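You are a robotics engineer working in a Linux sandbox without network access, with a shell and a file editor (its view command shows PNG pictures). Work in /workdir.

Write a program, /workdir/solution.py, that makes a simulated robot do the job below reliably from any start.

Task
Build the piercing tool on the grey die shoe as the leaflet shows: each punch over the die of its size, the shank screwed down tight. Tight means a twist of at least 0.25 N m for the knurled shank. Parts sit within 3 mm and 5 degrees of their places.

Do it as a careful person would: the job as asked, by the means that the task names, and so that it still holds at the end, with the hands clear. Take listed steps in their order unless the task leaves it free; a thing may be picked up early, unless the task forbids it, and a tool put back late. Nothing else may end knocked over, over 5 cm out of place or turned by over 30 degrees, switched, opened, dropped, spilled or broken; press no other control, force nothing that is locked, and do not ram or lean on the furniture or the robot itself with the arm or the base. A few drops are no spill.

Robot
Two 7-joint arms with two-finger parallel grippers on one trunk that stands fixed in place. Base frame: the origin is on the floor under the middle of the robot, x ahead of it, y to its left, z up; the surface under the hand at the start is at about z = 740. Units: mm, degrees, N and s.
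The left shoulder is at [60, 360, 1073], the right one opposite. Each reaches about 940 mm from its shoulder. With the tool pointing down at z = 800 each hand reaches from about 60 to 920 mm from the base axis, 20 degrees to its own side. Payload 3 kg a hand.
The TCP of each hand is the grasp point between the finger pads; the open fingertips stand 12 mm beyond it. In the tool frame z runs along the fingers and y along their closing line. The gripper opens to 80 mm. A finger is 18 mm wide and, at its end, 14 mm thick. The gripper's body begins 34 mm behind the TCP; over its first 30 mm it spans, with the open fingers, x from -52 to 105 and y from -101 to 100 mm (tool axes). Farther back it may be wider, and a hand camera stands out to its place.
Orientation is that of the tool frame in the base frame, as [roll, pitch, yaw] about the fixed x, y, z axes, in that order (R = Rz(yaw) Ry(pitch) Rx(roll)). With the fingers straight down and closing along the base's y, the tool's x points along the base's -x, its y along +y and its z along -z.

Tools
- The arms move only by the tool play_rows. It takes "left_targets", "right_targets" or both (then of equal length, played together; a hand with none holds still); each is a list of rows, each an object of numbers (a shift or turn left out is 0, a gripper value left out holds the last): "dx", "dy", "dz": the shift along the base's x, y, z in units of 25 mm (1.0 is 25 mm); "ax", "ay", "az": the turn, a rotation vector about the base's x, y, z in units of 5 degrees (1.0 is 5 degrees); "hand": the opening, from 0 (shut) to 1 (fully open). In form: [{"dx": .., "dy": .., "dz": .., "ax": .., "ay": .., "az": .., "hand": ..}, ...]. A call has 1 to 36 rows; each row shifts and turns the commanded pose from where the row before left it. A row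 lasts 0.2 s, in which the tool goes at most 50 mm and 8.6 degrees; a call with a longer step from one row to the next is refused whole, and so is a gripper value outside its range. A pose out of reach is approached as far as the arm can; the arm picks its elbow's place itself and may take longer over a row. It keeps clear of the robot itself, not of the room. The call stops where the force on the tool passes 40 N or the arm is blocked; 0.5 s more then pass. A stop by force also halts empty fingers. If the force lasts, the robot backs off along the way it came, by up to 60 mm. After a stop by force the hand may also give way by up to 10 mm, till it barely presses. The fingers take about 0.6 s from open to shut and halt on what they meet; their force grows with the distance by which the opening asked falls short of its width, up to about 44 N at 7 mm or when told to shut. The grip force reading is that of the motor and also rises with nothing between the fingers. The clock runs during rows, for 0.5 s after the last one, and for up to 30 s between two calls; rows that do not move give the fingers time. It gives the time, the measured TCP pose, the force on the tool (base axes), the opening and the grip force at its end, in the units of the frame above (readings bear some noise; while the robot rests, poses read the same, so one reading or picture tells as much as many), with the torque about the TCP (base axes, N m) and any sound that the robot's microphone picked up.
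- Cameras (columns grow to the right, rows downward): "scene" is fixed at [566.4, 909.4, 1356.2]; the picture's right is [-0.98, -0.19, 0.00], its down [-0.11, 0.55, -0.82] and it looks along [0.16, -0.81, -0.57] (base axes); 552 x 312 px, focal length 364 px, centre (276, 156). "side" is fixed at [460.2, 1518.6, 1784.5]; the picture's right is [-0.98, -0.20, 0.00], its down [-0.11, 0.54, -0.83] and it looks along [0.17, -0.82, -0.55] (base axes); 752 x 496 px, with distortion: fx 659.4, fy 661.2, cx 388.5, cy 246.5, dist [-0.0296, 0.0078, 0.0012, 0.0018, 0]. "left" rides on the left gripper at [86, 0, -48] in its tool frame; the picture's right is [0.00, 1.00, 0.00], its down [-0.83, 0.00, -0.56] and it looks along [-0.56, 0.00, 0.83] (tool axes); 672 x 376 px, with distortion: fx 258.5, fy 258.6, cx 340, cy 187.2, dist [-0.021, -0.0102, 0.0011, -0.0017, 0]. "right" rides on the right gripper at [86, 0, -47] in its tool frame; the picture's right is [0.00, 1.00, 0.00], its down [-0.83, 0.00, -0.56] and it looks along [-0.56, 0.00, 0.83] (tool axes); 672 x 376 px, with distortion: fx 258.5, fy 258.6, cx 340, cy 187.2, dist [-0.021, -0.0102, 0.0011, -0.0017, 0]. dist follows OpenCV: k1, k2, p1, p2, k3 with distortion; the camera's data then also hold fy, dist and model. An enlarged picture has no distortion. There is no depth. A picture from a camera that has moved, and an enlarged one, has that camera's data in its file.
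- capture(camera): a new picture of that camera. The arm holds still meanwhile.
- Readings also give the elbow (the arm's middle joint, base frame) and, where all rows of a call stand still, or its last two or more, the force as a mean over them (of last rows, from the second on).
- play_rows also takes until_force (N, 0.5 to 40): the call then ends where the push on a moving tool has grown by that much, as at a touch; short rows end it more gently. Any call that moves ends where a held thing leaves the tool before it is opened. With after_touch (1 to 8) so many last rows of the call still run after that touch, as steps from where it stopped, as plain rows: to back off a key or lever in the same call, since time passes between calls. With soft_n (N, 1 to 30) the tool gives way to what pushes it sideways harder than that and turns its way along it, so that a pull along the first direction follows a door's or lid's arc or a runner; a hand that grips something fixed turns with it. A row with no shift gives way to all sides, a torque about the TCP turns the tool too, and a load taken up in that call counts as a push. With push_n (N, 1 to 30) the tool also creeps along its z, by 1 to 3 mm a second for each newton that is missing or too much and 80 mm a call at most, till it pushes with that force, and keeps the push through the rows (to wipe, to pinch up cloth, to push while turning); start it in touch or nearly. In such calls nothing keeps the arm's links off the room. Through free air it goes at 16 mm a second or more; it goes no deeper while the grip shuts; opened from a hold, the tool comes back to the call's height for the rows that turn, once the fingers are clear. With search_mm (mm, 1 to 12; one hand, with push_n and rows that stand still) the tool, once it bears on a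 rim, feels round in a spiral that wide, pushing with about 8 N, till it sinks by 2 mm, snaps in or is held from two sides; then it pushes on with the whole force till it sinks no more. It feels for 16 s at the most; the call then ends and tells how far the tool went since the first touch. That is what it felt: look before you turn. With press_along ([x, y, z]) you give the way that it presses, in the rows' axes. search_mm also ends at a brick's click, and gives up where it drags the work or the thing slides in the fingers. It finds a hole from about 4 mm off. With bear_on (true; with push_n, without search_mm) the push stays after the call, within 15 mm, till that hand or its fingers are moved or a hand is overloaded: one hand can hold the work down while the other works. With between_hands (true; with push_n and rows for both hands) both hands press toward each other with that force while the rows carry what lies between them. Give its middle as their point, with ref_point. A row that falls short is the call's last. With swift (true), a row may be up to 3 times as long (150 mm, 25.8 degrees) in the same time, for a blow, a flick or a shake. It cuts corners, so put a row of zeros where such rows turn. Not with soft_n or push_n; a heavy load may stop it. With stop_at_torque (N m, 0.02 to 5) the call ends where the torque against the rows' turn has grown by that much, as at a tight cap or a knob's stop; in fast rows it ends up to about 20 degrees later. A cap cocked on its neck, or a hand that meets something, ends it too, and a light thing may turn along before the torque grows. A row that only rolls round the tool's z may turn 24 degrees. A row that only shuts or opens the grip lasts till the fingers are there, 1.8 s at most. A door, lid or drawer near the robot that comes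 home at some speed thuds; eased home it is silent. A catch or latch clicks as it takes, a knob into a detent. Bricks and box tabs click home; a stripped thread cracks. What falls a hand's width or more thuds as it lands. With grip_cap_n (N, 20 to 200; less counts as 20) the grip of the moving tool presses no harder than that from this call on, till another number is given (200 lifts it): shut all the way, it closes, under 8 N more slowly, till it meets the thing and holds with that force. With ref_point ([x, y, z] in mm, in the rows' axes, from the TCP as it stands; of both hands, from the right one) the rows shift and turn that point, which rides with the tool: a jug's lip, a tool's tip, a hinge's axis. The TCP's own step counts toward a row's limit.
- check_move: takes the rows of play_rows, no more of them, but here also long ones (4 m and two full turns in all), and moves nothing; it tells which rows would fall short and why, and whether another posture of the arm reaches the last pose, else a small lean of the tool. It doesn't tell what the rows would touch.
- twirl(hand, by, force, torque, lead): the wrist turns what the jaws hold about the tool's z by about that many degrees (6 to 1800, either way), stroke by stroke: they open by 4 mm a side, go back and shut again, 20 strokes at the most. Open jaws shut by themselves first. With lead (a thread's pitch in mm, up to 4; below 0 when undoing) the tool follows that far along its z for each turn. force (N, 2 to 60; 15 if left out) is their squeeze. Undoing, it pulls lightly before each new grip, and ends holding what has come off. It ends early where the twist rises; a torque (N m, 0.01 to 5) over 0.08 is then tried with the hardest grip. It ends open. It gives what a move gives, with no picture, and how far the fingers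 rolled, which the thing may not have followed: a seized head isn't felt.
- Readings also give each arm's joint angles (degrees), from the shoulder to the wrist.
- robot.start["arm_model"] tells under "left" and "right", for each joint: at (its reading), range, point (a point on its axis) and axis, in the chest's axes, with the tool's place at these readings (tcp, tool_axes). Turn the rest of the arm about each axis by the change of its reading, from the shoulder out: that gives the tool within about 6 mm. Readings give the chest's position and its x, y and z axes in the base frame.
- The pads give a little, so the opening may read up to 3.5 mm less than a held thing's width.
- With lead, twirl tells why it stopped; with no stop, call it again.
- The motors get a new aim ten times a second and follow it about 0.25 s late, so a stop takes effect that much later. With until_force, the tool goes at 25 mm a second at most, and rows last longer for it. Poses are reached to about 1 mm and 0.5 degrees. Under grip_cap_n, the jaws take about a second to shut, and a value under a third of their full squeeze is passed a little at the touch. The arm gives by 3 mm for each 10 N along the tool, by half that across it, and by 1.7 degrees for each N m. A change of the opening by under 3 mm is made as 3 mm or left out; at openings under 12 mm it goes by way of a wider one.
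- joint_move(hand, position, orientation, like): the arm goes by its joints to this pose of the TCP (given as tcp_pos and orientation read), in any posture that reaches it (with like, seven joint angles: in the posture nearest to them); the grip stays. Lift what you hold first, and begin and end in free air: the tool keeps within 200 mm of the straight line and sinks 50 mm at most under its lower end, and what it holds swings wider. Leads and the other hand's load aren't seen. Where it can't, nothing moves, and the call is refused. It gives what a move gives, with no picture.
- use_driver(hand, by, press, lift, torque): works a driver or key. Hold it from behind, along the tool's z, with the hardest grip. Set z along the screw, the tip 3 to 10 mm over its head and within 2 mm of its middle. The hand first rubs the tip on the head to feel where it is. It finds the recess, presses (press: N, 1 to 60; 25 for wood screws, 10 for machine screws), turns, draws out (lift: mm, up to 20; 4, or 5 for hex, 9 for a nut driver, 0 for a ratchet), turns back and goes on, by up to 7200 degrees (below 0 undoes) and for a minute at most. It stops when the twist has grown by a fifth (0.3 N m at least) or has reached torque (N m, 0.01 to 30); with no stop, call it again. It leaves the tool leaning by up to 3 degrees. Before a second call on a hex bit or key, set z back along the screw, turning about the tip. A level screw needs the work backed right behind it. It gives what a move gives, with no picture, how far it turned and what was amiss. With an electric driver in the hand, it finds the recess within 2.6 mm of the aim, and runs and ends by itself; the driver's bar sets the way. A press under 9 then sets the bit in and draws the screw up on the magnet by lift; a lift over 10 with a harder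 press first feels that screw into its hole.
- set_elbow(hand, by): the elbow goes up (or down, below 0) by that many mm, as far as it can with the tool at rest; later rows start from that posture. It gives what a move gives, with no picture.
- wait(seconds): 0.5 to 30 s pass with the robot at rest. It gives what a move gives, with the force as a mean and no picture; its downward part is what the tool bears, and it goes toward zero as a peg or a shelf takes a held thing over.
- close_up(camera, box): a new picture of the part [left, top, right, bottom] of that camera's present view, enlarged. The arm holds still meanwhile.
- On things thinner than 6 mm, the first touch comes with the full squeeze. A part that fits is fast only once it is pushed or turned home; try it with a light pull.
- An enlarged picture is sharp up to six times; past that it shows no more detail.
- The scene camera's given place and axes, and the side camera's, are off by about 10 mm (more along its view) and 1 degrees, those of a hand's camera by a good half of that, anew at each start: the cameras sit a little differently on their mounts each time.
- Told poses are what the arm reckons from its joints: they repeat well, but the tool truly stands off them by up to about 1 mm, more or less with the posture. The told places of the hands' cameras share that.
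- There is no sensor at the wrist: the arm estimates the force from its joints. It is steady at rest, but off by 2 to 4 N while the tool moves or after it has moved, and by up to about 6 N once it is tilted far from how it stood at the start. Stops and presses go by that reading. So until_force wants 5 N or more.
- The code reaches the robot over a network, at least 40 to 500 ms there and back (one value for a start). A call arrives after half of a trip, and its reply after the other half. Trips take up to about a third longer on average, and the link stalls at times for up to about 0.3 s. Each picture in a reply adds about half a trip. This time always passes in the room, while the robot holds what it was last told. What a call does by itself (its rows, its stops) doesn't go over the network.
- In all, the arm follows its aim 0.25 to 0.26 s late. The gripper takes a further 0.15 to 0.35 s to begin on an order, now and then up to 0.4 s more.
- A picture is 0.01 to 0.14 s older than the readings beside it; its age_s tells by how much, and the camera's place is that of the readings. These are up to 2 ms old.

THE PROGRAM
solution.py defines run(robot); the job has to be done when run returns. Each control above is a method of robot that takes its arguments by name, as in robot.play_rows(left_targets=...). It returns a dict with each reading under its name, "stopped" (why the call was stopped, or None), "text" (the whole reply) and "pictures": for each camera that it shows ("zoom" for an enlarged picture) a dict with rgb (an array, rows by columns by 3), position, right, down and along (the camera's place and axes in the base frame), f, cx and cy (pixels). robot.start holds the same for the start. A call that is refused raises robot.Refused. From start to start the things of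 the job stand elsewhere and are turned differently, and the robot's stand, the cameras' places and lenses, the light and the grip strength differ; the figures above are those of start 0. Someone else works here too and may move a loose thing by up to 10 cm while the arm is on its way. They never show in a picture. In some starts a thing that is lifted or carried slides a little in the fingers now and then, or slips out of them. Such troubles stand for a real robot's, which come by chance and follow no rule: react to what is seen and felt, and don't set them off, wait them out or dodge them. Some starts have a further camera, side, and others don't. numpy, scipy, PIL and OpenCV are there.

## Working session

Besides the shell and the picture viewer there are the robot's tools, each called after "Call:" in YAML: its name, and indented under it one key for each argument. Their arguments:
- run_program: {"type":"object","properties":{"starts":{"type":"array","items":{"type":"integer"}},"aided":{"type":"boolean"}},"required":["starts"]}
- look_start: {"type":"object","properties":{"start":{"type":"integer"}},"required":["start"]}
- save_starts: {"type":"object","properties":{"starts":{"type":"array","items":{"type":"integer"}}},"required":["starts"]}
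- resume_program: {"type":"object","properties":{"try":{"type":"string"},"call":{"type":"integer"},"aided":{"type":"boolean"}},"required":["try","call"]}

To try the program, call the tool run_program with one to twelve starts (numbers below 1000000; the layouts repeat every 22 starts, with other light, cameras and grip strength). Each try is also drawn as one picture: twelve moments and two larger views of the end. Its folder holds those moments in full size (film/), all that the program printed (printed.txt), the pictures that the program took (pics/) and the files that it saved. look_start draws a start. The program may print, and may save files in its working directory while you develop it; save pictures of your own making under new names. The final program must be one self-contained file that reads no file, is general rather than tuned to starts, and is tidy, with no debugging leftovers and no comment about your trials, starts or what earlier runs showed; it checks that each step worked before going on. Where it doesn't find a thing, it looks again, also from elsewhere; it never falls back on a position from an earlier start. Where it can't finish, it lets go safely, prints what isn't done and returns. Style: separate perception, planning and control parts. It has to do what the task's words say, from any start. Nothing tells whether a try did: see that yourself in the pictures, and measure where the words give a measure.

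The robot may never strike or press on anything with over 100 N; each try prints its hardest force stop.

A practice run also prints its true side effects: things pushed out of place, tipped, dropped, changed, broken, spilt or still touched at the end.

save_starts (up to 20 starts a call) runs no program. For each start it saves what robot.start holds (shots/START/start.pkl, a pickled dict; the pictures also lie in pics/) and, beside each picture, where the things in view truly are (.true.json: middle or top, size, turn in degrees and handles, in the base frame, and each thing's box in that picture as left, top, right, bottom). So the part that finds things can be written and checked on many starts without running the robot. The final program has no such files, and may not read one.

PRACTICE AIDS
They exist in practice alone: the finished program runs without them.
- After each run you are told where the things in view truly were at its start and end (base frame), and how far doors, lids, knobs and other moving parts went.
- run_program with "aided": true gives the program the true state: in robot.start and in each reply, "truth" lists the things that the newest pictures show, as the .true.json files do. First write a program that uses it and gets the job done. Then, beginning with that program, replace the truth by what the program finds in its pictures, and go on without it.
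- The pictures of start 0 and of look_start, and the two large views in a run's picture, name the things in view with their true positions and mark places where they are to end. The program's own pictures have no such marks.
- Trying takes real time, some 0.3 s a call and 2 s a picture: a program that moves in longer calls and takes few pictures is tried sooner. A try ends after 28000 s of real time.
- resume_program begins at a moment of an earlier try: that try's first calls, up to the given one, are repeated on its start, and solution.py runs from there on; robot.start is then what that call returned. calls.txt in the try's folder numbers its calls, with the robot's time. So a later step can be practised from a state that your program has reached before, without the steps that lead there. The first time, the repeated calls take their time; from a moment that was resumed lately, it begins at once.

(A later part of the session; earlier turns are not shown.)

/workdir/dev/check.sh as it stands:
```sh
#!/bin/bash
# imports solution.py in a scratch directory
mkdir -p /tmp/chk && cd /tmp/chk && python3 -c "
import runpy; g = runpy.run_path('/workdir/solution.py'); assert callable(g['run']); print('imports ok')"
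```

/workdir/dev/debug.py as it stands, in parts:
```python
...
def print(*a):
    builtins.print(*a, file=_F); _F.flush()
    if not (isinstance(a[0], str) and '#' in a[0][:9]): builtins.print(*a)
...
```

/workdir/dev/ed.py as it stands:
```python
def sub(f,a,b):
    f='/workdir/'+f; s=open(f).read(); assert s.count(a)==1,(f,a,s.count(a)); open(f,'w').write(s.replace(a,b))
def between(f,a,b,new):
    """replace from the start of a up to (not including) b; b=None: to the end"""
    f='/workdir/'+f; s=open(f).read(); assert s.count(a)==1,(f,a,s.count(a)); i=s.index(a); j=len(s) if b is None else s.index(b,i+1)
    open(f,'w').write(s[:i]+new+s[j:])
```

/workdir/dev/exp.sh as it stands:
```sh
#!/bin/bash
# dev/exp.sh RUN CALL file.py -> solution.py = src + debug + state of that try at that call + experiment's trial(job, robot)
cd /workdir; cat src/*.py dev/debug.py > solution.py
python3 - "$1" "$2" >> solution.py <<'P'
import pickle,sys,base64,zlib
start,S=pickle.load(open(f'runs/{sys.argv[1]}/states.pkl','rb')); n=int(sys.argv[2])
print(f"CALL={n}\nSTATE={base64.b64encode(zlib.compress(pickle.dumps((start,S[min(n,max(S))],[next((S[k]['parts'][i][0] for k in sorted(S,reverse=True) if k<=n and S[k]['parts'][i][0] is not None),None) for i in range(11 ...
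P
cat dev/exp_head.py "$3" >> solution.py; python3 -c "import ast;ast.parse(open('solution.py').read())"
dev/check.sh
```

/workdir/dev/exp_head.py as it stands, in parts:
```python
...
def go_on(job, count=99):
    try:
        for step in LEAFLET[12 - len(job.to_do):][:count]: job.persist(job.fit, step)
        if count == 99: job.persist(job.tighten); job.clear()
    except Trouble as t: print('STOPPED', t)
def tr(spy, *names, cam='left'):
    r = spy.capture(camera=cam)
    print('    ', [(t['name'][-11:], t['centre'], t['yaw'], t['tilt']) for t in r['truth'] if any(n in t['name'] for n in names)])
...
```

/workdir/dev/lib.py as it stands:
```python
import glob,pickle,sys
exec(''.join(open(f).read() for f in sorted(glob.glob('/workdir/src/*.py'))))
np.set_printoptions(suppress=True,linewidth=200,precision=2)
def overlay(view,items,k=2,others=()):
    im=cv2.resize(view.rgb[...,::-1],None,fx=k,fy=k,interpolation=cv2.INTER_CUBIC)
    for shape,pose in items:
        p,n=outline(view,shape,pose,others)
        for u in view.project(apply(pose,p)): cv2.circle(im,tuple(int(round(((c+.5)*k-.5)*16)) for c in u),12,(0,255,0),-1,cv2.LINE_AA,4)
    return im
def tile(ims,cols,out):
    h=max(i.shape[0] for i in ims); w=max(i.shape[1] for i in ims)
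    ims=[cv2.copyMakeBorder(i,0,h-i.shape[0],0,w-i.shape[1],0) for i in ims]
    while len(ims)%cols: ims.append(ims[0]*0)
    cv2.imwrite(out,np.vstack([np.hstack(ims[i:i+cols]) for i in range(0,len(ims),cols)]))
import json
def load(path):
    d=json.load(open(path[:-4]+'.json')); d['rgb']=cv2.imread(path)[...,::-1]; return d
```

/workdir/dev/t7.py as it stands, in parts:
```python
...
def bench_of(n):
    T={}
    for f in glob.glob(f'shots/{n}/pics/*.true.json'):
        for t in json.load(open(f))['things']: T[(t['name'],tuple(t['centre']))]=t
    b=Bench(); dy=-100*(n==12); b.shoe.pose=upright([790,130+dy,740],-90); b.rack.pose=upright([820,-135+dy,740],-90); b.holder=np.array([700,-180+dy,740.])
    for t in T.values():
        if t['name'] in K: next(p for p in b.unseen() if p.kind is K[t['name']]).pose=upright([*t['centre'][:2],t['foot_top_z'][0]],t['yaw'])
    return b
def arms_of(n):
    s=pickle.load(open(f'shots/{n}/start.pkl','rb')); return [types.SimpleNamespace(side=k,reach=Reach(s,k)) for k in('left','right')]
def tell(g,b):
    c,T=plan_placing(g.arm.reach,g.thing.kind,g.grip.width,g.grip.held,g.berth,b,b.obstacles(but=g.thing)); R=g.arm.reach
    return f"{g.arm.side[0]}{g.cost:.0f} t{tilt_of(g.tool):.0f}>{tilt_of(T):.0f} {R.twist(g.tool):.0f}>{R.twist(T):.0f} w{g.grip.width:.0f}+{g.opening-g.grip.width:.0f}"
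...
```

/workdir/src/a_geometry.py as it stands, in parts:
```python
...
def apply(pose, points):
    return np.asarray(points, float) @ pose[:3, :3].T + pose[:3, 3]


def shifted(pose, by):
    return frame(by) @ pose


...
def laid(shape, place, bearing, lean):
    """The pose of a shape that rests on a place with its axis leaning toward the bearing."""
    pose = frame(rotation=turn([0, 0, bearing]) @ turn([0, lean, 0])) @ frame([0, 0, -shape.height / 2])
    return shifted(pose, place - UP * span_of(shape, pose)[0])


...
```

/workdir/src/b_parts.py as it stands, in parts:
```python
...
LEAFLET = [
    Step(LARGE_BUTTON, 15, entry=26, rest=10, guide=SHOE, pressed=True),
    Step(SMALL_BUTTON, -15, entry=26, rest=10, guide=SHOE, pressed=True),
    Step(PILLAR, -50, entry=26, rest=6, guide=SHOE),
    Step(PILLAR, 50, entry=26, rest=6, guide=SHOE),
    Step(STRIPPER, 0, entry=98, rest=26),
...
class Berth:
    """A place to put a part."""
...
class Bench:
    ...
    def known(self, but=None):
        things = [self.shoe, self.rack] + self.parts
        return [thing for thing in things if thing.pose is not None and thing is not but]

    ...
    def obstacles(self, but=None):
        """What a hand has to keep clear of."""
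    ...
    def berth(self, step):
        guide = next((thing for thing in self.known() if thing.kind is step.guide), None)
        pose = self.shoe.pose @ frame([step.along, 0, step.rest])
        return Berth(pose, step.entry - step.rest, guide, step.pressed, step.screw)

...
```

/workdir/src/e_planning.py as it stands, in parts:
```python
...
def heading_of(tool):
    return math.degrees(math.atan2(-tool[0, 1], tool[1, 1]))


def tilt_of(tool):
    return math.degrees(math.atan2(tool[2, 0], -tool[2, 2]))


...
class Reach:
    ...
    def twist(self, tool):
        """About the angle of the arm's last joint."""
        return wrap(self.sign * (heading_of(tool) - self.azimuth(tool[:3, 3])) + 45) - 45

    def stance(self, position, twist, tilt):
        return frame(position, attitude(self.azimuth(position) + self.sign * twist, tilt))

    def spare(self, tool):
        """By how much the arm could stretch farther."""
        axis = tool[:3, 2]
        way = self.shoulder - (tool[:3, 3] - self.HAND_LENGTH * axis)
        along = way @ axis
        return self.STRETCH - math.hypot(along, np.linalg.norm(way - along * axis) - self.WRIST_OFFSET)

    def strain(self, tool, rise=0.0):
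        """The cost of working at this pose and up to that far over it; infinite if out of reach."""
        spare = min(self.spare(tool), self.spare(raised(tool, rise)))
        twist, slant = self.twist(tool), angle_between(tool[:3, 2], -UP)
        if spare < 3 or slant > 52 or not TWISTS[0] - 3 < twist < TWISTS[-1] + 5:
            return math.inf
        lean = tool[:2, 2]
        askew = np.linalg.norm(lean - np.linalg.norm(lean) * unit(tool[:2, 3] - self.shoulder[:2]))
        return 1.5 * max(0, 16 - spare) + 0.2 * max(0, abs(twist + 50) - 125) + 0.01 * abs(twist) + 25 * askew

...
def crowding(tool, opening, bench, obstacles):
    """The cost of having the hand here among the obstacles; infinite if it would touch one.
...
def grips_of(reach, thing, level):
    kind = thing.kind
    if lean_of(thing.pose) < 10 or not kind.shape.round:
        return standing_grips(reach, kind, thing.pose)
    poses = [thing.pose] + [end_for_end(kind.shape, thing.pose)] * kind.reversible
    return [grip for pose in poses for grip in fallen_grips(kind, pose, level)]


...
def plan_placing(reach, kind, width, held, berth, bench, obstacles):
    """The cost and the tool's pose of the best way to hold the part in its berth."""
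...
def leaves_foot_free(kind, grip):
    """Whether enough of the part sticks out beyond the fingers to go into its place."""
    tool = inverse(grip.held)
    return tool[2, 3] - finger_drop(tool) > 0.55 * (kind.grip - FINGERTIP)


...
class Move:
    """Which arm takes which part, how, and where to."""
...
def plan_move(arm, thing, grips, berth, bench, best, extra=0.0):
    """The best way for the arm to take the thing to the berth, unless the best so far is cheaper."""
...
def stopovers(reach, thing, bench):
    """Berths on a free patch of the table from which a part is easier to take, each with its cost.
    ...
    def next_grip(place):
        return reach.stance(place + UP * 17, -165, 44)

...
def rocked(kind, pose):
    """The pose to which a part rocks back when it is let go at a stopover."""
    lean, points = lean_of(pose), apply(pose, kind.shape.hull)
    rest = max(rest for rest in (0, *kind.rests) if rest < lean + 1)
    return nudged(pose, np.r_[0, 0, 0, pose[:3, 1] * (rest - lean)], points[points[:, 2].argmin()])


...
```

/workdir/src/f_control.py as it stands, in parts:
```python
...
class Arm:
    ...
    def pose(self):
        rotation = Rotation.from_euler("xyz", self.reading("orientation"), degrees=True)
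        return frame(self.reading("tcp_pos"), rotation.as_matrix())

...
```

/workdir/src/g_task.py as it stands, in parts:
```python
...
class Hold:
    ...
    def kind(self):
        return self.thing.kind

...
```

```bash
cd /workdir && cat > /tmp/why.py <<'E'
import sys; __name__='x'
exec(open('/workdir/dev/t7.py').read())
def why(i,xy,bear,lean,n=0):
    b=bench_of(n); arms=arms_of(n)
    for t,step in zip(b.parts[:i],LEAFLET): t.pose=b.berth(step).pose; t.fitted=True
    th=b.parts[i]; th.pose=laid(th.kind.shape,np.r_[xy,740.],bear,lean); obs=b.obstacles(but=th)
    for arm in arms[1:]:
        G=grips_of(arm.reach,th,740); S=[g for g in G if np.isfinite(arm.reach.strain(g.tools[0],60))]; C=[g for g in G if np.isfinite(crowding(g.tools[0],g.width+6,b,obs))]
        print(th.kind.name,xy,bear,lean,arm.side,len(G),'reach',sorted({(g.width,round(tilt_of(g.tools[0]))) for g in S}),'free',sorted({(g.width,round(tilt_of(g.tools[0]))) for g in C}))
why(8,(901,-159),68,87.5); why(8,(869,-177),-128,87.5); why(8,(769,-229),-39,87.5); why(8,(773,-166),-119,87.5); why(10,(654,-202),-59,116.2); why(10,(766,-162),47,116.2)
E
python3 /tmp/why.py | cut -c1-420
```

```text
large punch (901, -159) 68 87.5 right 124 reach [(np.float64(66.0), 35), (np.float64(66.0), 40), (np.float64(66.0), 44)] free [(12, -20), (12, -12), (12, 0), (12, 12), (12, 20), (12, 28), (12, 35), (12, 40), (12, 44), (17, -20), (17, -12), (17, 0), (17, 12), (17, 20), (17, 28), (17, 35), (17, 40), (17, 44), (np.float64(66.0), -20), (np.float64(66.0), -12), (np.float64(66.0), 0), (np.float64(66.0), 12), (np.float64(66
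large punch (869, -177) -128 87.5 right 124 reach [(12, -20), (17, -20), (17, -12), (np.float64(66.0), -20), (np.float64(66.0), 20), (np.float64(66.0), 28), (np.float64(66.0), 35), (np.float64(66.0), 40), (np.float64(66.0), 44)] free [(12, -20), (12, -12), (12, 0), (12, 12), (12, 20), (12, 28), (12, 35), (12, 40), (12, 44)]
large punch (769, -229) -39 87.5 right 124 reach [(12, -20), (12, -12), (12, 0), (12, 12), (12, 20), (12, 28), (12, 35), (12, 40), (12, 44), (17, -20), (17, -12), (17, 0), (17, 12), (17, 20), (17, 28), (17, 35), (np.float64(66.0), -20), (np.float64(66.0), -12), (np.float64(66.0), 0), (np.float64(66.0), 12), (np.float64(66.0), 20)] free []
large punch (773, -166) -119 87.5 right 124 reach [(12, -20), (12, -12), (12, 0), (12, 12), (12, 20), (17, -20), (17, -12), (17, 0), (17, 12), (17, 20), (17, 28), (np.float64(66.0), -20), (np.float64(66.0), -12), (np.float64(66.0), 0), (np.float64(66.0), 12), (np.float64(66.0), 20), (np.float64(66.0), 28), (np.float64(66.0), 35), (np.float64(66.0), 40), (np.float64(66.0), 44)] free []
shank (654, -202) -59 116.2 right 24 reach [(25, -20), (25, -12), (25, 0), (25, 12), (25, 20), (47.6, -20), (47.6, -12), (47.6, 0), (47.6, 12), (47.6, 20), (47.6, 28), (47.6, 35), (47.6, 40), (47.6, 44)] free []
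shank (766, -162) 47 116.2 right 24 reach [(25, 0), (25, 12), (47.6, -20), (47.6, -12), (47.6, 0), (47.6, 12), (47.6, 20)] free [(47.6, -12), (47.6, 12)]
```

```bash
cd /workdir && cat > /tmp/why2.py <<'E'
import sys; __name__='x'
exec(open('/workdir/dev/t7.py').read())
for i in (2,3,8,9):
  for n in (0,3,4,6,7,10,12,15):
    b=bench_of(n); arms=arms_of(n)
    for t,step in zip(b.parts[:i],LEAFLET): t.pose=b.berth(step).pose; t.fitted=True
    th=b.parts[i]; berth=b.berth(LEAFLET[i]); out=[]
    for arm in arms:
        th.pose=stopovers(arm.reach,th,b)[0][1].pose
        G=[g for g in grips_of(arm.reach,th,740) if leaves_foot_free(th.kind,g)]
        m=plan_move(arm,th,G,berth,b,Move(math.inf)); obs=b.obstacles(but=th)
        out.append(f"{th.pose[:2,3].round()} "+(tell(m,b) if m.arm else f"none pick {min(crowding(g.tools[0],g.width+6,b,obs)+arm.reach.strain(g.tools[0],60) for g in G if tilt_of(g.tools[0])>39):.0f}"))
    if n in(0,12) or 'none' in ''.join(out) or i==2: print(th.kind.name,n,*out,sep=' | ')
E
python3 /tmp/why2.py
```

```text
guide pillar | 0 | [782. 499.] l22 t40>-50 -164>4 w16+14 | [ 744. -404.] r29 t40>-50 -164>-4 w16+14
guide pillar | 3 | [741. 500.] l21 t40>-50 -164>4 w16+14 | [ 744. -404.] r29 t40>-50 -164>-4 w16+14
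guide pillar | 4 | [745. 308.] l21 t40>-50 -164>4 w16+14 | [ 782. -499.] r29 t40>-50 -164>-4 w16+14
guide pillar | 6 | [782. 499.] none pick 12 | [ 704. -404.] r29 t40>-50 -164>-4 w16+14
guide pillar | 7 | [701. 500.] l22 t40>-50 -164>4 w16+14 | [ 704. -404.] r29 t40>-50 -164>-4 w16+14
guide pillar | 10 | [785. 356.] l21 t40>-50 -164>4 w16+14 | [ 784. -404.] r29 t40>-50 -164>-4 w16+14
guide pillar | 12 | [741. 500.] l20 t40>-50 -164>1 w16+14 | [ 741. -500.] r20 t40>-50 -164>1 w16+14
guide pillar | 15 | [701. 500.] l21 t40>-50 -164>4 w16+14 | [ 782. -499.] r29 t40>-50 -164>-4 w16+14
guide pillar | 0 | [782. 499.] l25 t40>-50 -164>11 w16+14 | [ 744. -404.] r20 t40>-50 -164>1 w16+14
guide pillar | 6 | [782. 499.] none pick 12 | [ 704. -404.] r20 t40>-50 -164>1 w16+14
guide pillar | 12 | [741. 500.] l27 t40>-50 -164>18 w16+14 | [ 741. -500.] r21 t40>-50 -164>5 w16+14
large punch | 0 | [732. 353.] l26 t40>-48 -164>-1 w17+14 | [ 731. -400.] r30 t40>-48 -164>-17 w17+14
large punch | 12 | [731. 400.] l26 t40>-48 -164>-5 w17+14 | [ 730. -494.] r32 t40>-48 -164>-23 w17+14
small punch | 0 | [732. 353.] l37 t44>-44 -164>-34 w13+14 | [ 731. -400.] r37 t40>-48 -164>-16 w13+14
small punch | 12 | [731. 400.] l34 t40>-48 -164>-27 w13+14 | [ 730. -494.] r39 t40>-48 -164>-21 w13+14
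```

```bash
cd /workdir && python3 - <<'P'
exec(open('/workdir/dev/ed.py').read())
E='src/e_planning.py'
sub(E,"spare < 3 or slant > 52 or","spare < 3 or slant > 56 or")
sub(E,"        return 1.5 * max(0, 16 - spare) + 0.2 * max(0, abs(twist + 50) - 125) + 0.01 * abs(twist) + 25 * askew",
"""        return (1.5 * max(0, 16 - spare) + 0.2 * max(0, abs(twist + 50) - 125) + 0.01 * abs(twist)
                + max(0, slant - 45) + 25 * askew)""")
P
cat > /tmp/why3.py <<'E'
import sys; __name__='x'
exec(open('/workdir/dev/t7.py').read())
b=bench_of(6); arms=arms_of(6); i=2
for t,step in zip(b.parts[:i],LEAFLET): t.pose=b.berth(step).pose; t.fitted=True
print([(t.kind.name,t.pose[:3,3]) for t in b.known()])
th=b.parts[i]; berth=b.berth(LEAFLET[i]); R=arms[0].reach
for tw in (-30,0,30):
    T=R.stance(apply(berth.pose,[0,0,78]),tw,-46); print(R.shoulder,R.strain(T,40),R.spare(T),crowding(T,24,b,b.obstacles(but=th)))
th.pose=stopovers(R,th,b)[0][1].pose
for g in grips_of(R,th,740):
    if tilt_of(g.tools[0])>39: print(g.cost,R.twist(g.tools[0]),R.strain(g.tools[0],60),crowding(g.tools[0],22,b,b.obstacles(but=th)),leaves_foot_free(th.kind,g),plan_placing(R,th.kind,16,g.held,berth,b,b.obstacles(but=th))[0])
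E
python3 /tmp/why3.py | cut -c1-700
```

```text
[('die shoe', array([790., 130., 740.])), ('rack', array([ 820., -135.,  740.])), ('large die button', array([790., 115., 750.])), ('small die button', array([790., 145., 750.])), ('guide pillar', array([820., -60., 744.])), ('guide pillar', array([ 820., -110.,  744.])), ('stripper plate', array([670., 391., 740.])), ('die spring', array([845., 270., 740.])), ('die spring', array([840., 454., 740.])), ('top plate', array([771., 313., 740.])), ('large punch', array([ 820., -210.,  744.])), ('small punch', array([ 820., -160.,  744.])), ('shank', array([ 700., -180.,  746.]))]
[  59.9  360.  1073. ] 10.608942011394376 144.24340217509223 1.6440266296682147
[  59.9  360.  1073. ] 0.9999999999999929 151.77823334845868 0.8550003347656727
[  59.9  360.  1073. ] 10.608942011394381 144.24340217509223 0.8550003347656727
6.0 -164.280712964873 6.037765953298374 inf True 7.39566210244978
6.6 -164.280712964873 6.392424092800324 inf True 3.11558492631167
9.0 -164.64857499402117 5.939217418944933 inf True 8.75550873447858
9.0 15.351425005978825 inf 6.666666666666667 True inf
9.6 -164.64857499402117 6.285626176842246 inf True 3.8322768992266525
12.0 -165.0 5.845030954930636 6.666666666666667 False inf
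12.0 15.0 inf 6.666666666666667 False inf
12.6 -165.0 6.183555599489944 9.410650410933407 False inf
12.6 15.0 inf 6.666666666666667 False inf
6.0 14.342335645470627 inf inf True 7.3956621024497835
6.6 14.342335645470627 inf inf True 3.115584926311664
9.0 14.663959175880422 inf 6.666666666666667 True 8.75550873447858
9.0 -165.3360408241196 5.754930737445939 6.666666666666667 True inf
9.6 14.663959175880422 inf 7.2836162167797 True 3.8322768992266405
12.0 15.0 inf 6.666666666666667 False inf
12.0 -165.0 5.84503095493064 6.666666666666667 False inf
12.6 15.0 inf 6.666666666666667 False inf
12.6 -165.0 6.183555599489948 9.410650410933407 False inf
```

```bash
cd /workdir && python3 - <<'P'
exec(open('/workdir/dev/ed.py').read())
E='src/e_planning.py'
between(E,"    place = min((np.array([x, reach.sign","def rocked(",'''    def berth(lean):
        pose = laid(kind.shape, place, heading_of(next_grip(place)), lean)
        return Berth(shifted(pose, (place - apply(pose, [0, 0, kind.grip])) * [1, 1, 0]))

    patch = itertools.product((680, 640, 720), reach.sign * np.arange(255, 481, 45))
    place = min((np.array([x, y, bench.level]) for x, y in patch), key=tightness)
    leans = [(0, askew) for askew in (0, 10, 20, 30) if kind.squat]
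    leans += [(rest, askew) for rest in kind.rests for askew in (0, 10, 20) if rest < 180]
    return [(30 + 0.6 * rest + 0.4 * askew, berth(rest + askew)) for rest, askew in leans]


''')
P
python3 /tmp/why2.py | cut -c1-120 | head -12
cat > dev/x_go1.py <<'E'
def trial(job, spy):
    go_on(job, 1)
    tr(spy, 'spring', 'pillar', 'button', 'punch', 'shank', 'plate')
E
dev/exp.sh 029_start19 221 dev/x_go1.py
```

```text
guide pillar | 0 | [792. 514.] l23 t44>-46 -165>4 w16+14 | [ 752. -515.] r33 t44>-46 -165>-4 w16+14
guide pillar | 3 | [752. 515.] l23 t44>-46 -165>4 w16+14 | [ 756. -414.] r32 t44>-46 -165>-4 w16+14
guide pillar | 4 | [720. 262.] l23 t44>-46 -165>4 w16+14 | [ 718. -364.] r33 t44>-46 -165>-4 w16+14
guide pillar | 6 | [720. 262.] l23 t44>-46 -165>4 w16+14 | [ 714. -465.] r33 t44>-46 -165>-4 w16+14
guide pillar | 7 | [711. 516.] l23 t44>-46 -165>4 w16+14 | [ 714. -465.] r33 t44>-46 -165>-4 w16+14
guide pillar | 10 | [798. 364.] l23 t44>-46 -165>4 w16+14 | [ 756. -414.] r33 t44>-46 -165>-4 w16+14
guide pillar | 12 | [752. 515.] l22 t44>-46 -165>1 w16+14 | [ 752. -515.] r22 t44>-46 -165>1 w16+14
guide pillar | 15 | [711. 516.] l23 t44>-46 -165>4 w16+14 | [ 718. -364.] r33 t44>-46 -165>-4 w16+14
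guide pillar | 0 | [792. 514.] l26 t44>-46 -165>11 w16+14 | [ 752. -515.] r22 t44>-46 -165>1 w16+14
guide pillar | 12 | [752. 515.] l29 t44>-46 -165>18 w16+14 | [ 752. -515.] r23 t44>-46 -165>5 w16+14
large punch | 0 | [704. 411.] l26 t44>-44 -165>-1 w17+14 | [ 740. -509.] r31 t44>-44 -165>-17 w17+14
large punch | 12 | [746. 311.] l27 t44>-44 -165>-5 w17+14 | [ 740. -509.] r33 t44>-44 -165>-23 w17+14
imports ok
```

Call:
resume_program:
  try: "029_start19"
  call: 221
  aided: true

```text
start 19: the program ran to its end; ended at 471 s after 37 calls; force stops 0; side effects: none; picture: runs/031_start19/film.png
truly, at the start (base frame, mm): stripper plate middle [652.0, 419.0, 747.0], turned -77.0 degrees; top plate middle [734.0, 298.0, 748.0], turned -89.0 degrees; guide pillar middle [820.0, -60.0, 790.0], turned -90.0 degrees; small die button middle [710.0, -36.0, 748.0], turned -85.0 degrees; blue die spring middle [827.0, 226.0, 756.0], turned -117.0 degrees; small punch middle [820.0, -160.0, 777.0], turned -90.0 degrees; guide pillar middle [820.0, -110.0, 790.0], turned -90.0 degrees; large die button middle [640.0, -83.0, 748.0], turned -84.0 degrees; blue die spring middle [814.0, 301.0, 756.0], turned -76.0 degrees; large punch middle [820.0, -210.0, 777.0], turned -90.0 degrees; knurled shank middle [700.0, -180.0, 772.0], turned -90.0 degrees
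truly, at the end (base frame, mm): stripper plate middle [790.0, 129.0, 773.0], turned -90.0 degrees; top plate middle [734.0, 298.0, 748.0], turned -89.0 degrees; guide pillar middle [790.0, 180.0, 792.0], turned -69.0 degrees; small die button middle [790.0, 145.0, 758.0], turned -76.0 degrees; blue die spring middle [791.0, 80.0, 796.0], turned -167.0 degrees; small punch middle [820.0, -160.0, 777.0], turned -90.0 degrees; guide pillar middle [790.0, 80.0, 792.0], turned -81.0 degrees; large die button middle [790.0, 115.0, 758.0], turned -64.0 degrees; blue die spring middle [889.0, 299.0, 755.0], turned -90.0 degrees; large punch middle [820.0, -210.0, 777.0], turned -90.0 degrees; knurled shank middle [700.0, -180.0, 772.0], turned -90.0 degrees; leaflet middle [1034.0, 15.0, 873.0], turned -76.0 degrees
     [('ipper plate', [790.0, 129.0, 773.0], -90.0, 0), ('top plate', [734.0, 298.0, 748.0], -89.0, 0), ('uide pillar', [790.0, 180.0, 792.0], -69.0, 0), (' die button', [790.0, 145.0, 758.0], -76.0, 0), (' die spring', [791.0, 80.0, 796.0], -167.0, 0), ('small punch', [820.0, -160.0, 777.0], -90.0, 0), ('uide pillar', [790.0, 80.0, 792.0], -81.0, 0), (' die button', [790.0, 115.0, 758.0], -64.0, 0), (' die spring', [889.0, 299.0, 755.0], -90.0, 90), ('large punch', [820.0, -210.0, 777.0], -90.0, 0), ('urled shank', [700.0, -180.0, 772.0], -90.0, 0)]
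```

```bash
cd /workdir && ls && wc -l src/*.py && cat dev/exp.sh dev/build.sh dev/x_go1.py && tail -30 runs/031_start19/log.txt | cut -c1-220
```

```text
dev
pics
runs
shots
solution.py
src
src_v1
start0
v
  283 src/a_geometry.py
  194 src/b_parts.py
  207 src/c_vision.py
  364 src/d_finding.py
  310 src/e_planning.py
  136 src/f_control.py
  398 src/g_task.py
 1892 total
#!/bin/bash
# dev/exp.sh RUN CALL file.py -> solution.py = src + debug + state of that try at that call + experiment's trial(job, robot)
cd /workdir; cat src/*.py dev/debug.py > solution.py
python3 - "$1" "$2" >> solution.py <<'P'
import pickle,sys,base64,zlib
start,S=pickle.load(open(f'runs/{sys.argv[1]}/states.pkl','rb')); n=int(sys.argv[2])
print(f"CALL={n}\nSTATE={base64.b64encode(zlib.compress(pickle.dumps((start,S[min(n,max(S))],[next((S[k]['parts'][i][0] for k in sorted(S,reverse=True) if k<=n and S[k]['parts'][i][0] is not None),None) for i in range(11)]))))!r}")
P
cat dev/exp_head.py "$3" >> solution.py; python3 -c "import ast;ast.parse(open('solution.py').read())"
dev/check.sh
#!/bin/bash
# dev/build.sh [d]  -> solution.py (d = with development logging)
cd /workdir; cat src/*.py > solution.py; [ "$1" = d ] && cat dev/debug.py >> solution.py; python3 -c "import ast;ast.parse(open('solution.py').read())"; wc -l solution.py
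dev/check.sh
def trial(job, spy):
    go_on(job, 1)
    tr(spy, 'spring', 'pillar', 'button', 'punch', 'shank', 'plate')
 419.2 #223   travel l [700.1 273.7 999.8] h-0 t-0.1 r-0.2 F[1.5 0.  1.6] w80.0 [  9  20  -1 102   1  58   7]
 419.2 #226   lead ['0.78 [888.09 298.29 756.05] b-179 l88', '0.78 [888.02 298.28 756.11] b1 l92']
 419.2 #227   lead ['0.61 [904.48 179.91 754.41] b85 l100', '0.61 [920.01 177.89 751.24] b85 l101']
 419.2 #228   lead ['0.58 [995.81 204.11 752.94] b85 l101', '0.58 [991.77 204.01 750.61] b85 l101']
 419.2 #229   lead ['0.29 [970.89  90.23 760.5 ] b65 l90', '0.27 [981.81  61.6  759.41] b121 l4']
 419.2 #230   lead ['0.32 [ 995.59 -152.45  755.74] b44 l89', '0.24 [1006.2  -157.71  754.49] b63 l87']
 419.2 #231   lead ['0.31 [712.21 274.56 774.38] b90 l93', '0.20 [746.8  304.36 761.79] b4 l86']
 419.2 #232   lead ['0.32 [720.72 245.4  764.19] b1 l83', '0.29 [718.93 246.12 768.8 ] b61 l11']
 419.2 #233   lead ['0.06 [837.88 292.83 754.97] b43 l10', '0.05 [838.22 297.57 754.75] b47 l4']
 429.5 #234   travel l [874.4 279.  846.6] h-124 t19.9 r0.2 F[ 2.9 -0.4 -0.9] w80.0 [   5   65    7   52  -29   57 -102]
 429.5 #235   follow apart 59 0.65 [888.78 298.46 755.32] b1 l92
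 429.5 #235   follow die spring 0.65 n335 [872.78 298.32 755.76] d[-31.29  -0.15   0.31] y-177.6 l91.6 err[-0.22 -0.54  0.32] tilt90
 429.5 #235 RECOVER die spring 0.00 [888.78 298.46 754.32] b1 l90 err[-0.22 -0.54 -0.68] tilt90
 429.5 #235 PLAN die spring left cost 31 twist 40 tilt 0 at [826.51 226.34 768.12] w28.5 lean 0 
 437.6 #236   travel l [826.8 226.4 794.4] h30 t0.2 r-0.1 F[-0.4 -0.5  0.3] w42.0 [12 65 -4 57  4 58 39]
 437.6 #237   fit die spring 0.58 n166 [826.05 225.32 740.49] d[-0.45 -1.02  0.36] y-0.0 l0.4 err[-1.05 -0.7   0.48] tilt0
 440.3 #239   settle l [826.2 225.2 795.2] h30 t-0.1 r0.4 F[1.2 1.9 0.4] w42.0 off [-0.06 -0.29  1.08]
 442.5 #240   settle l [825.9 225.8 767.6] h30 t0.1 r-0.1 F[0.5 1.  2.5] w42.0 off [-0.36  0.31 -0.52]
 445.2 #241   grip l [825.9 225.8 767.6] h30 t0.1 r-0.1 F[1.  1.2 1.6] w27.8 43.4 M [-0.26 -0.07  0.18]
 445.2 #242   fit die spring 0.44 n113 [825.57 225.23 740.39] d[-0.69 -0.26  0.26] y-0.1 l0.3 err[-1.51 -0.82  0.39] tilt0
 445.2 #242   took l [825.9 225.8 767.6] h30 t0.1 r-0.1 F[1.  1.2 1.6] w27.8 grip 43.4 held [-0.31 -0.31 27.34]
 450.8 #244   travel l [789.5  79.8 876.8] h-20 t0.0 r-0.4 F[ 0.4 -0.3  0.7] w27.8 [18 58  5 58 -4 65  3]
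 450.8 #245   held die spring 0.59 n128 [789.95  79.3  849.39] d[ 0.21 -0.22  0.3 ] y-49.6 l0.2 err[-1.03  0.37  0.39] tilt0
 455.5 #249   settle l [789.5  80.6 868.3] h-20 t-0.4 r-0.2 F[0.7 1.2 0.5] w27.8 off [-0.18  0.4   0.64]
 457.6 #250   push 6 l [789.4  80.  856.8] h-20 t-0.2 r0.3 F[ 0.4 -0.9  0.8] w27.8
 460.9 #251   lower l [789.5  80.2 809.5] h-20 t-0.4 r-0.2 F[-0.7  0.3  1.1] w27.8
 463.1 #252   push 6 l [790.1  80.  807.6] h-20 t0.0 r-0.2 F[-1.6  1.6  5.1] w27.8
 465.2 #253   push 1 l [789.9  80.  807.8] h-20 t0.1 r-0.3 F[ 0.  -0.5  0.5] w27.8
 470.3 #257   fit die spring 0.63 n140 [789.82  79.7  780.75] d[-0.22  0.18  0.62] y-90.0 l0.3 err[-1.12 -0.24  0.75] tilt0
     [('ipper plate', [790.0, 129.0, 773.0], -90.0, 0), ('top plate', [734.0, 298.0, 748.0], -89.0, 0), ('uide pillar', [790.0, 180.0, 792.0], -69.0, 0), (' die button', [790.0, 145.0, 758.0], -76.0, 0), (' die spring', 
```

```bash
cd /workdir && cat src/g*.py
```

```text
# ----------------------------------------------------------------------------------------------
# The job
# ----------------------------------------------------------------------------------------------

ATTEMPTS, MOST_MOVES = 8, 6
LOOKOUTS = [("left", (640, 280, 1020)), ("right", (640, -150, 1020)), ("left", (700, 100, 1000)),
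            ("right", (660, -330, 1000)), ("left", (660, 470, 1000))]
PARKING = (680, 520, 1000)
FAR_VIEWS = [(40, 0, 210), (-60, 0, 210), (-170, 0, 210), (0, 0, 330), (-150, 25, 230), (-185, 40, 220)]
NEAR_VIEWS = [(-180, 35, 130), (-150, 42, 130), (-180, 0, 110), (0, 0, 110)]


@dataclass
class Hold:
    """A part in a hand."""
    arm: Arm
    thing: Thing
    width: float
    pose: np.ndarray    # in the tool's frame
    home: Berth

    @property
    def kind(self):
        return self.thing.kind

    @property
    def firm(self):
        return self.arm.grips(self.width)

    def over(self, berth):
        """The height of the part over its place in the berth."""
        return (self.arm.pose @ self.pose)[2, 3] - berth.pose[2, 3]


class Job:
    def __init__(self, robot):
        link = Link(robot)
        self.arms = {side: Arm(link, side) for side in ("left", "right")}
        self.eyes = {arm: Eye(robot, arm) for arm in self.arms.values()}
        self.bench = Bench()
        self.sightings = []
        self.to_do = ["find the things", *(f"fit the {step.kind.name}" for step in LEAFLET), "tighten the shank"]

    def build(self):
        self.persist(self.survey)
        for step in LEAFLET:
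            self.persist(self.fit, step)
        self.persist(self.tighten)

    def persist(self, action, *arguments):
        for attempt in range(1, ATTEMPTS + 1):
            try:
                action(*arguments)
                self.to_do.pop(0)
                return
            except Trouble as trouble:
                if attempt == ATTEMPTS:
                    raise
                print(f"Trying again to {self.to_do[0]}: {trouble}.")

    # Getting about

    def go(self, arm, target, opening=None, load=()):
        """Takes a hand over all things to the target, once the other hand is out of the way."""
        for other in self.arms.values():
            if other is not arm:
                self.park(other)
        arm.travel(target, self.bench.skyline() + 22, opening, load)

    def park(self, arm):
        place = np.multiply(PARKING, [1, arm.reach.sign, 1])
        if np.linalg.norm(arm.pose[:3, 3] - place) > 20:
            arm.travel(arm.reach.stance(place, 0, 0), self.bench.skyline() + 60)

    def look_out(self, side, position):
        """Takes a camera to a lookout and gives its eye."""
        eye = self.eyes[self.arms[side]]
        self.go(eye.arm, frame(position, attitude(0, 0)), FULL_OPENING)
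        eye.wood = wood_tone(eye.wide())
        return eye

    def look_across(self, eye, shape, pose, earlier, margin):
        """A close picture of the shape at this pose, from a side other than that of the earlier ones."""
        tool = other_viewpoint(eye, middle_of(shape, pose), [view.eye for view in earlier], self.bench)
        if tool is not None:
            self.go(eye.arm, tool, FULL_OPENING)
        return eye.close(shape, pose, margin)

    # Finding things

    def survey(self):
        """Finds the shoe, learns the cameras' mounts from it and finds the parts."""
        self.find_shoe()
        for views in (FAR_VIEWS, NEAR_VIEWS):
            for eye in self.eyes.values():
                self.sight_shoe(eye, views)
            self.bench.forget_loose_parts()
            self.search()

    def find_shoe(self):
        for side, position in LOOKOUTS:
            eye = self.look_out(side, position)
            if any(self.note_shoe(eye, rough) for rough in spot(eye.wide(), SHOE, TABLE_HEIGHT)):
                return
        raise Trouble("the die shoe is nowhere to be seen")

    def note_shoe(self, eye, rough):
        """Takes a picture of the shoe and lets it improve the shoe's pose and the cameras' mounts."""
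        first = all(sighting.side != eye.side for sighting in self.sightings)
        view = eye.close(SHOE.shape, rough, 30 if first else 14)
        others = self.bench.screens(but=self.bench.shoe)
        match = fit_either_way(view, SHOE, rough, 24 if first else 10, others, lift=6)
        if match.score < SHOE.sure:
            return False
        self.sightings.append(sighting_of(eye.side, view, match))
        self.bench.shoe.pose, mounts = calibrate(self.sightings)
        for each in self.eyes.values():
            each.mount = mounts[each.side]
        return True

    def sight_shoe(self, eye, views):
        shoe = self.bench.shoe
        for view in views:
            for tool in viewpoints(eye, apply(shoe.pose, [0, 0, SHOE.shape.height]), [view], self.bench):
                self.go(eye.arm, tool, FULL_OPENING)
                self.note_shoe(eye, shoe.pose)

    def search(self):
        """Looks from one place after another till every thing has been seen."""
        for side, position in LOOKOUTS:
            if self.bench.unseen():
                look_round(self.look_out(side, position), self.bench)

    def recover(self, thing):
        """Looks for a part that has been moved or has fallen, first where it went missing."""
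        kind, (x, y, _) = thing.kind, thing.trace
        nearby = ("left" if y > 0 else "right", (np.clip(x - 110, 580, 700), y, 1000))
        best = Match(None, 1.2 * kind.sure)
        for side, position in [nearby] + sorted(LOOKOUTS, key=lambda lookout: abs(lookout[1][1] - y)):
            eye = self.look_out(side, position)
            for lead in leads_to(eye, self.bench, thing)[:3]:
                if lead.score > best.score:
                    view = self.look_across(eye, kind.shape, lead.matches[0].pose, [lead.view], 30)
                    best = best_of([best, follow_lead(view, kind, lead, self.bench)])
            if best.pose is not None:
                thing.pose = come_to_rest(kind, best.pose, self.bench.level)
                return

    def at_hand(self, kind):
        """The loose parts of this kind."""
        things = [thing for thing in self.bench.parts if thing.kind is kind and not thing.fitted]
        if any(thing in self.bench.unseen() for thing in things):
            self.search()
        for thing in things:
            if thing.pose is None and thing.former is not None:
                self.recover(thing)
        things = [thing for thing in things if thing.pose is not None]
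        if not things:
            raise Trouble(f"the {kind.name} is nowhere to be seen")
        return things

    # Fitting a part

    def fit(self, step):
        berth = self.bench.berth(step)
        hold = self.deliver(step.kind, berth)
        hold.thing.pose = berth.pose
        if not self.seats(hold.arm, hold.thing, berth):
            hold.thing.leave()
            raise Trouble(f"the {step.kind.name} does not sit in its place")
        hold.thing.fitted = True

    def deliver(self, kind, berth):
        """Fetches a part of this kind and lets go of it in the berth; a fallen one is righted first."""
        for _ in range(MOST_MOVES):
            move = plan_next_move(self.arms.values(), self.at_hand(kind), berth, self.bench)
            hold = self.take(move)
            self.carry(hold, move.berth)
            if move.berth is berth:
                return hold
            hold.thing.pose = rocked(kind, move.berth.pose)
            hold.arm.rise(hold.arm.height + 40)
        raise Trouble(f"the {kind.name} cannot be righted")

    def take(self, move):
        arm, thing, kind = move.arm, move.thing, move.thing.kind
        eye, others = self.eyes[arm], self.bench.screens(but=thing)
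        thing.pose = move.grip.pose
        above = span_of(kind.shape, thing.pose)[1] + finger_drop(move.tool) + 10 - move.tool[2, 3]
        self.go(arm, raised(move.tool, above), move.opening)
        pose = look_again(eye, thing, 6, others)
        if pose is None:
            thing.leave()
            raise Trouble(f"the {kind.name} is not where it was")
        tool = pose @ inverse(thing.pose) @ move.tool
        thing.pose = pose
        try:
            arm.settle(raised(tool, above), within=0.6)
            arm.move(tool, pace=5, until_force=14)
            arm.settle(tool, within=0.5)
            arm.grip(move.grip.width)
            if not arm.grips(move.grip.width):
                raise Trouble(f"the jaws did not close on the {kind.name}")
        except Trouble:
            thing.leave()
            arm.set_jaws(move.opening)
            arm.rise(tool[2, 3] + above)
            raise
        seen = look_again(eye, thing, 2, others)
        held = inverse(arm.pose) @ pose if seen is None else inverse(eye.tool) @ seen
        hold = Hold(arm, thing, move.grip.width, held, self.bench.home(thing))
        thing.leave()
        return hold

    def carry(self, hold, berth):
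        """Lifts the part and puts it in the berth, or else back where it came from."""
        try:
            hold.arm.rise(hold.arm.height + 26, pace=7)
            self.place(hold, berth)
        except Trouble:
            if hold.firm:
                self.put_back(hold)
            hold.thing.trace = hold.arm.pose[:3, 3]
            raise

    def put_back(self, hold):
        try:
            self.place(hold, hold.home)
            hold.thing.pose = hold.home.pose
        except Trouble:
            if hold.firm:
                hold.arm.lower(hold.arm.pose, hold.arm.height - self.bench.level)
                hold.arm.set_jaws(hold.width + RELEASE)
        hold.arm.rise(hold.arm.height + 40)

    def place(self, hold, berth):
        for attempts_left in (2, 1, 0):
            try:
                self.bring(hold, berth)
                self.insert(hold, berth)
                return
            except Trouble as trouble:
                if not attempts_left or not hold.firm:
                    raise
                print(f"Aiming again: {trouble}.")
                hold.arm.rise(hold.arm.height + berth.depth + 9 - hold.over(berth), pace=7)

    def bring(self, hold, berth):
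        """Carries the part to just over its berth."""
        arm, kind = hold.arm, hold.kind
        for _ in range(3):
            _, planned = plan_placing(arm.reach, kind, hold.width, hold.pose, berth, self.bench, self.bench.obstacles())
            if planned is None:
                raise Trouble(f"the {kind.name} cannot be brought to its place as it is held")
            self.go(arm, raised(planned, berth.depth + 12), load=[apply(hold.pose, kind.shape.hull)])
            goal = planned @ hold.pose
            self.check_hold(hold)
            tool = goal @ inverse(hold.pose)
            if max(gap_between(tool, planned)) < 5:
                break
        if berth.guide is not None:
            tool = shifted(tool, offset_of_mouth(self.eyes[arm], berth, hold, self.bench))
        arm.settle(raised(tool, berth.depth + 2.5))

    def check_hold(self, hold):
        """Checks that the part is still in the hand, and notes how it sits there now."""
        if not hold.firm:
            raise Trouble(f"the {hold.kind.name} slipped out of the fingers")
        view = self.eyes[hold.arm].close(hold.kind.shape, hold.arm.pose @ hold.pose, 14)
        match = fit_held(view, hold.kind, hold.pose)
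        if match.score > hold.kind.sure:
            hold.pose = inverse(view.tool) @ match.pose

    def insert(self, hold, berth):
        """Takes the part in as far as the fingers can, and lets go."""
        arm, kind = hold.arm, hold.kind
        seated = raised(arm.pose, -hold.over(berth))
        lowest = lowest_hold(berth, seated)[2, 3] - seated[2, 3]
        on_rim = berth.depth - 1.2 if berth.depth > 5 else berth.depth + 2
        force = light = max(6.0, arm.reading("ft_force")[2] + 5)
        arm.push(light)
        if berth.depth and hold.over(berth) > on_rim:
            arm.feel_for_hole(light + 2, 3)
        if berth.depth and hold.over(berth) > on_rim:
            raise Trouble(f"the {kind.name} does not find its way in")
        while berth.depth and hold.over(berth) > lowest + 1.2 and force < kind.force + light:
            before = hold.over(berth)
            if before > lowest + 12:
                straight = frame(berth.mouth, seated[:3, :3]) @ frame(-apply(inverse(arm.pose), berth.mouth))
                arm.lower(straight, before - lowest - 3)
            arm.push(force)
            force += 6 * (before - hold.over(berth) < 3)
        if berth.screw:
            arm.screw_on(berth.screw, light)
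        arm.push(1)
        arm.set_jaws(hold.width + RELEASE)

    def seats(self, arm, thing, berth):
        """Presses the part home where it needs that, and tells whether it is seen to sit in its berth."""
        stance = arm.pose
        if berth.pressed and not any(self.press(arm, stance, thing) < 1.5 for _ in range(4)):
            return False
        if self.sits(arm, thing, berth):
            return True
        if thing.kind is SPRING or berth.pressed or berth.screw:
            return False
        return self.press(arm, stance, thing) < 1.5 and self.sits(arm, thing, berth)

    def press(self, arm, stance, thing):
        """Presses the part to its pose with the shut fingertips; tells how far it stands too high."""
        tilt = tilt_of(stance)
        tool = frame(apply(thing.pose, [0, 0, thing.kind.shape.height]),
                     attitude(heading_of(stance), tilt * (abs(tilt) > 5)))
        tool = tool @ frame(-lowest_edge(tool))
        arm.rise(max(tool[2, 3] + 24, arm.height + 10))
        if gap_between(arm.pose, tool)[1] > 15:
            self.go(arm, raised(tool, 30))
        arm.move(raised(tool, 22), opening=0)
        arm.settle(raised(tool, 17), within=0.6)
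        for force in range(10, int(thing.kind.force) + 1, 10):
            arm.push(force, arm.height - tool[2, 3])
            if arm.height < tool[2, 3] + 0.6:
                break
        if arm.height > tool[2, 3] + 4:
            arm.feel_for_hole(10, 3)
            arm.push(thing.kind.force)
        proud = arm.height - tool[2, 3]
        arm.push(1)
        return proud

    def sits(self, arm, thing, berth):
        """Rises and looks whether the part sits at its pose, if need be from other sides too."""
        kind, eye, views = thing.kind, self.eyes[arm], []
        arm.rise(max(span_of(kind.shape, thing.pose)[1] + 50, berth.mouth[2] + 30), pace=15)
        arm.set_jaws(min(FULL_OPENING, kind.width + 36))
        while len(views) < 3:
            views.append(self.look_across(eye, kind.shape, thing.pose, views, 10) if views
                         else eye.close(kind.shape, thing.pose, 10))
            match = fit_resting(views[-1], kind, thing.pose, 3, self.bench.screens(but=thing))
            shift, spin = gap_between(match.pose, thing.pose)
            if match.score > kind.sure and shift < 3 and (spin < 4 or kind.shape.round):
                return True
        return False

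    # Tightening the shank

    def tighten(self):
        """Runs the shank down by its spigot, feels that it is down and wrings it by its knurl."""
        shank = next(thing for thing in self.bench.parts if thing.kind is SHANK)
        seat = Berth(raised(self.bench.berth(LEAFLET[-1]).pose, -THREAD_TRAVEL))
        point = apply(shank.pose, [0, 0, SHANK.grip])
        arm = max(self.arms.values(), key=lambda arm: arm.reach.spare(arm.reach.stance(point, 0, 0)))
        self.reach_round(arm, shank, arm.reach.stance(point, -45, 0), SHANK.width)
        arm.twirl(max(shank.pose[2, 3] - seat.pose[2, 3], 0.8) / THREAD_PITCH * 360, 0.2)
        shank.pose = seat.pose
        proud = self.press(arm, frame(point, attitude(heading_of(arm.pose), 0)), shank)
        shank.pose = raised(seat.pose, np.clip(proud, 0, THREAD_TRAVEL))
        if proud > 2.8:
            raise Trouble(f"the shank stands {proud:.1f} mm too high")
        tools = [seat.pose @ frame([0, 0, KNURL_GRIP], attitude(heading, 0)) for heading in (14, 194)]
        self.reach_round(arm, shank, min(tools, key=arm.reach.strain), KNURL_WIDTH)
        torque = arm.wring(KNURL_WIDTH, 0.42)
        if torque < TIGHT + 0.1:
            raise Trouble(f"the shank took only {torque:.2f} N m")
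        shank.pose = seat.pose
        if not self.sits(arm, shank, seat):
            raise Trouble("the shank is not seen screwed down")
        print(f"The shank is tightened with {torque:.2f} N m.")

    def reach_round(self, arm, shank, tool, width):
        """Puts the open jaws round the shank where it is that wide."""
        above = span_of(SHANK.shape, shank.pose)[1] + FINGERTIP + 10 - tool[2, 3]
        self.go(arm, raised(tool, above), width + 14)
        pose = look_again(self.eyes[arm], shank, 3, self.bench.screens(but=shank))
        if pose is None:
            raise Trouble("the shank is not seen in its hole")
        tool = shifted(tool, (pose - shank.pose)[:3, 3])
        arm.settle(raised(tool, above))
        arm.move(tool, pace=5, until_force=14)
        arm.settle(tool)

    def clear(self):
        for arm in self.arms.values():
            try:
                self.park(arm)
            except Trouble as trouble:
                print(f"The {arm.side} hand is not parked: {trouble}.")


def run(robot):
    job = Job(robot)
    try:
        job.build()
    except Trouble as trouble:
        print(f"Stopped: {trouble}. Not done: {', '.join(job.to_do)}.")
    else:
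        print("The piercing tool is built and its shank is tight.")
    job.clear()
```

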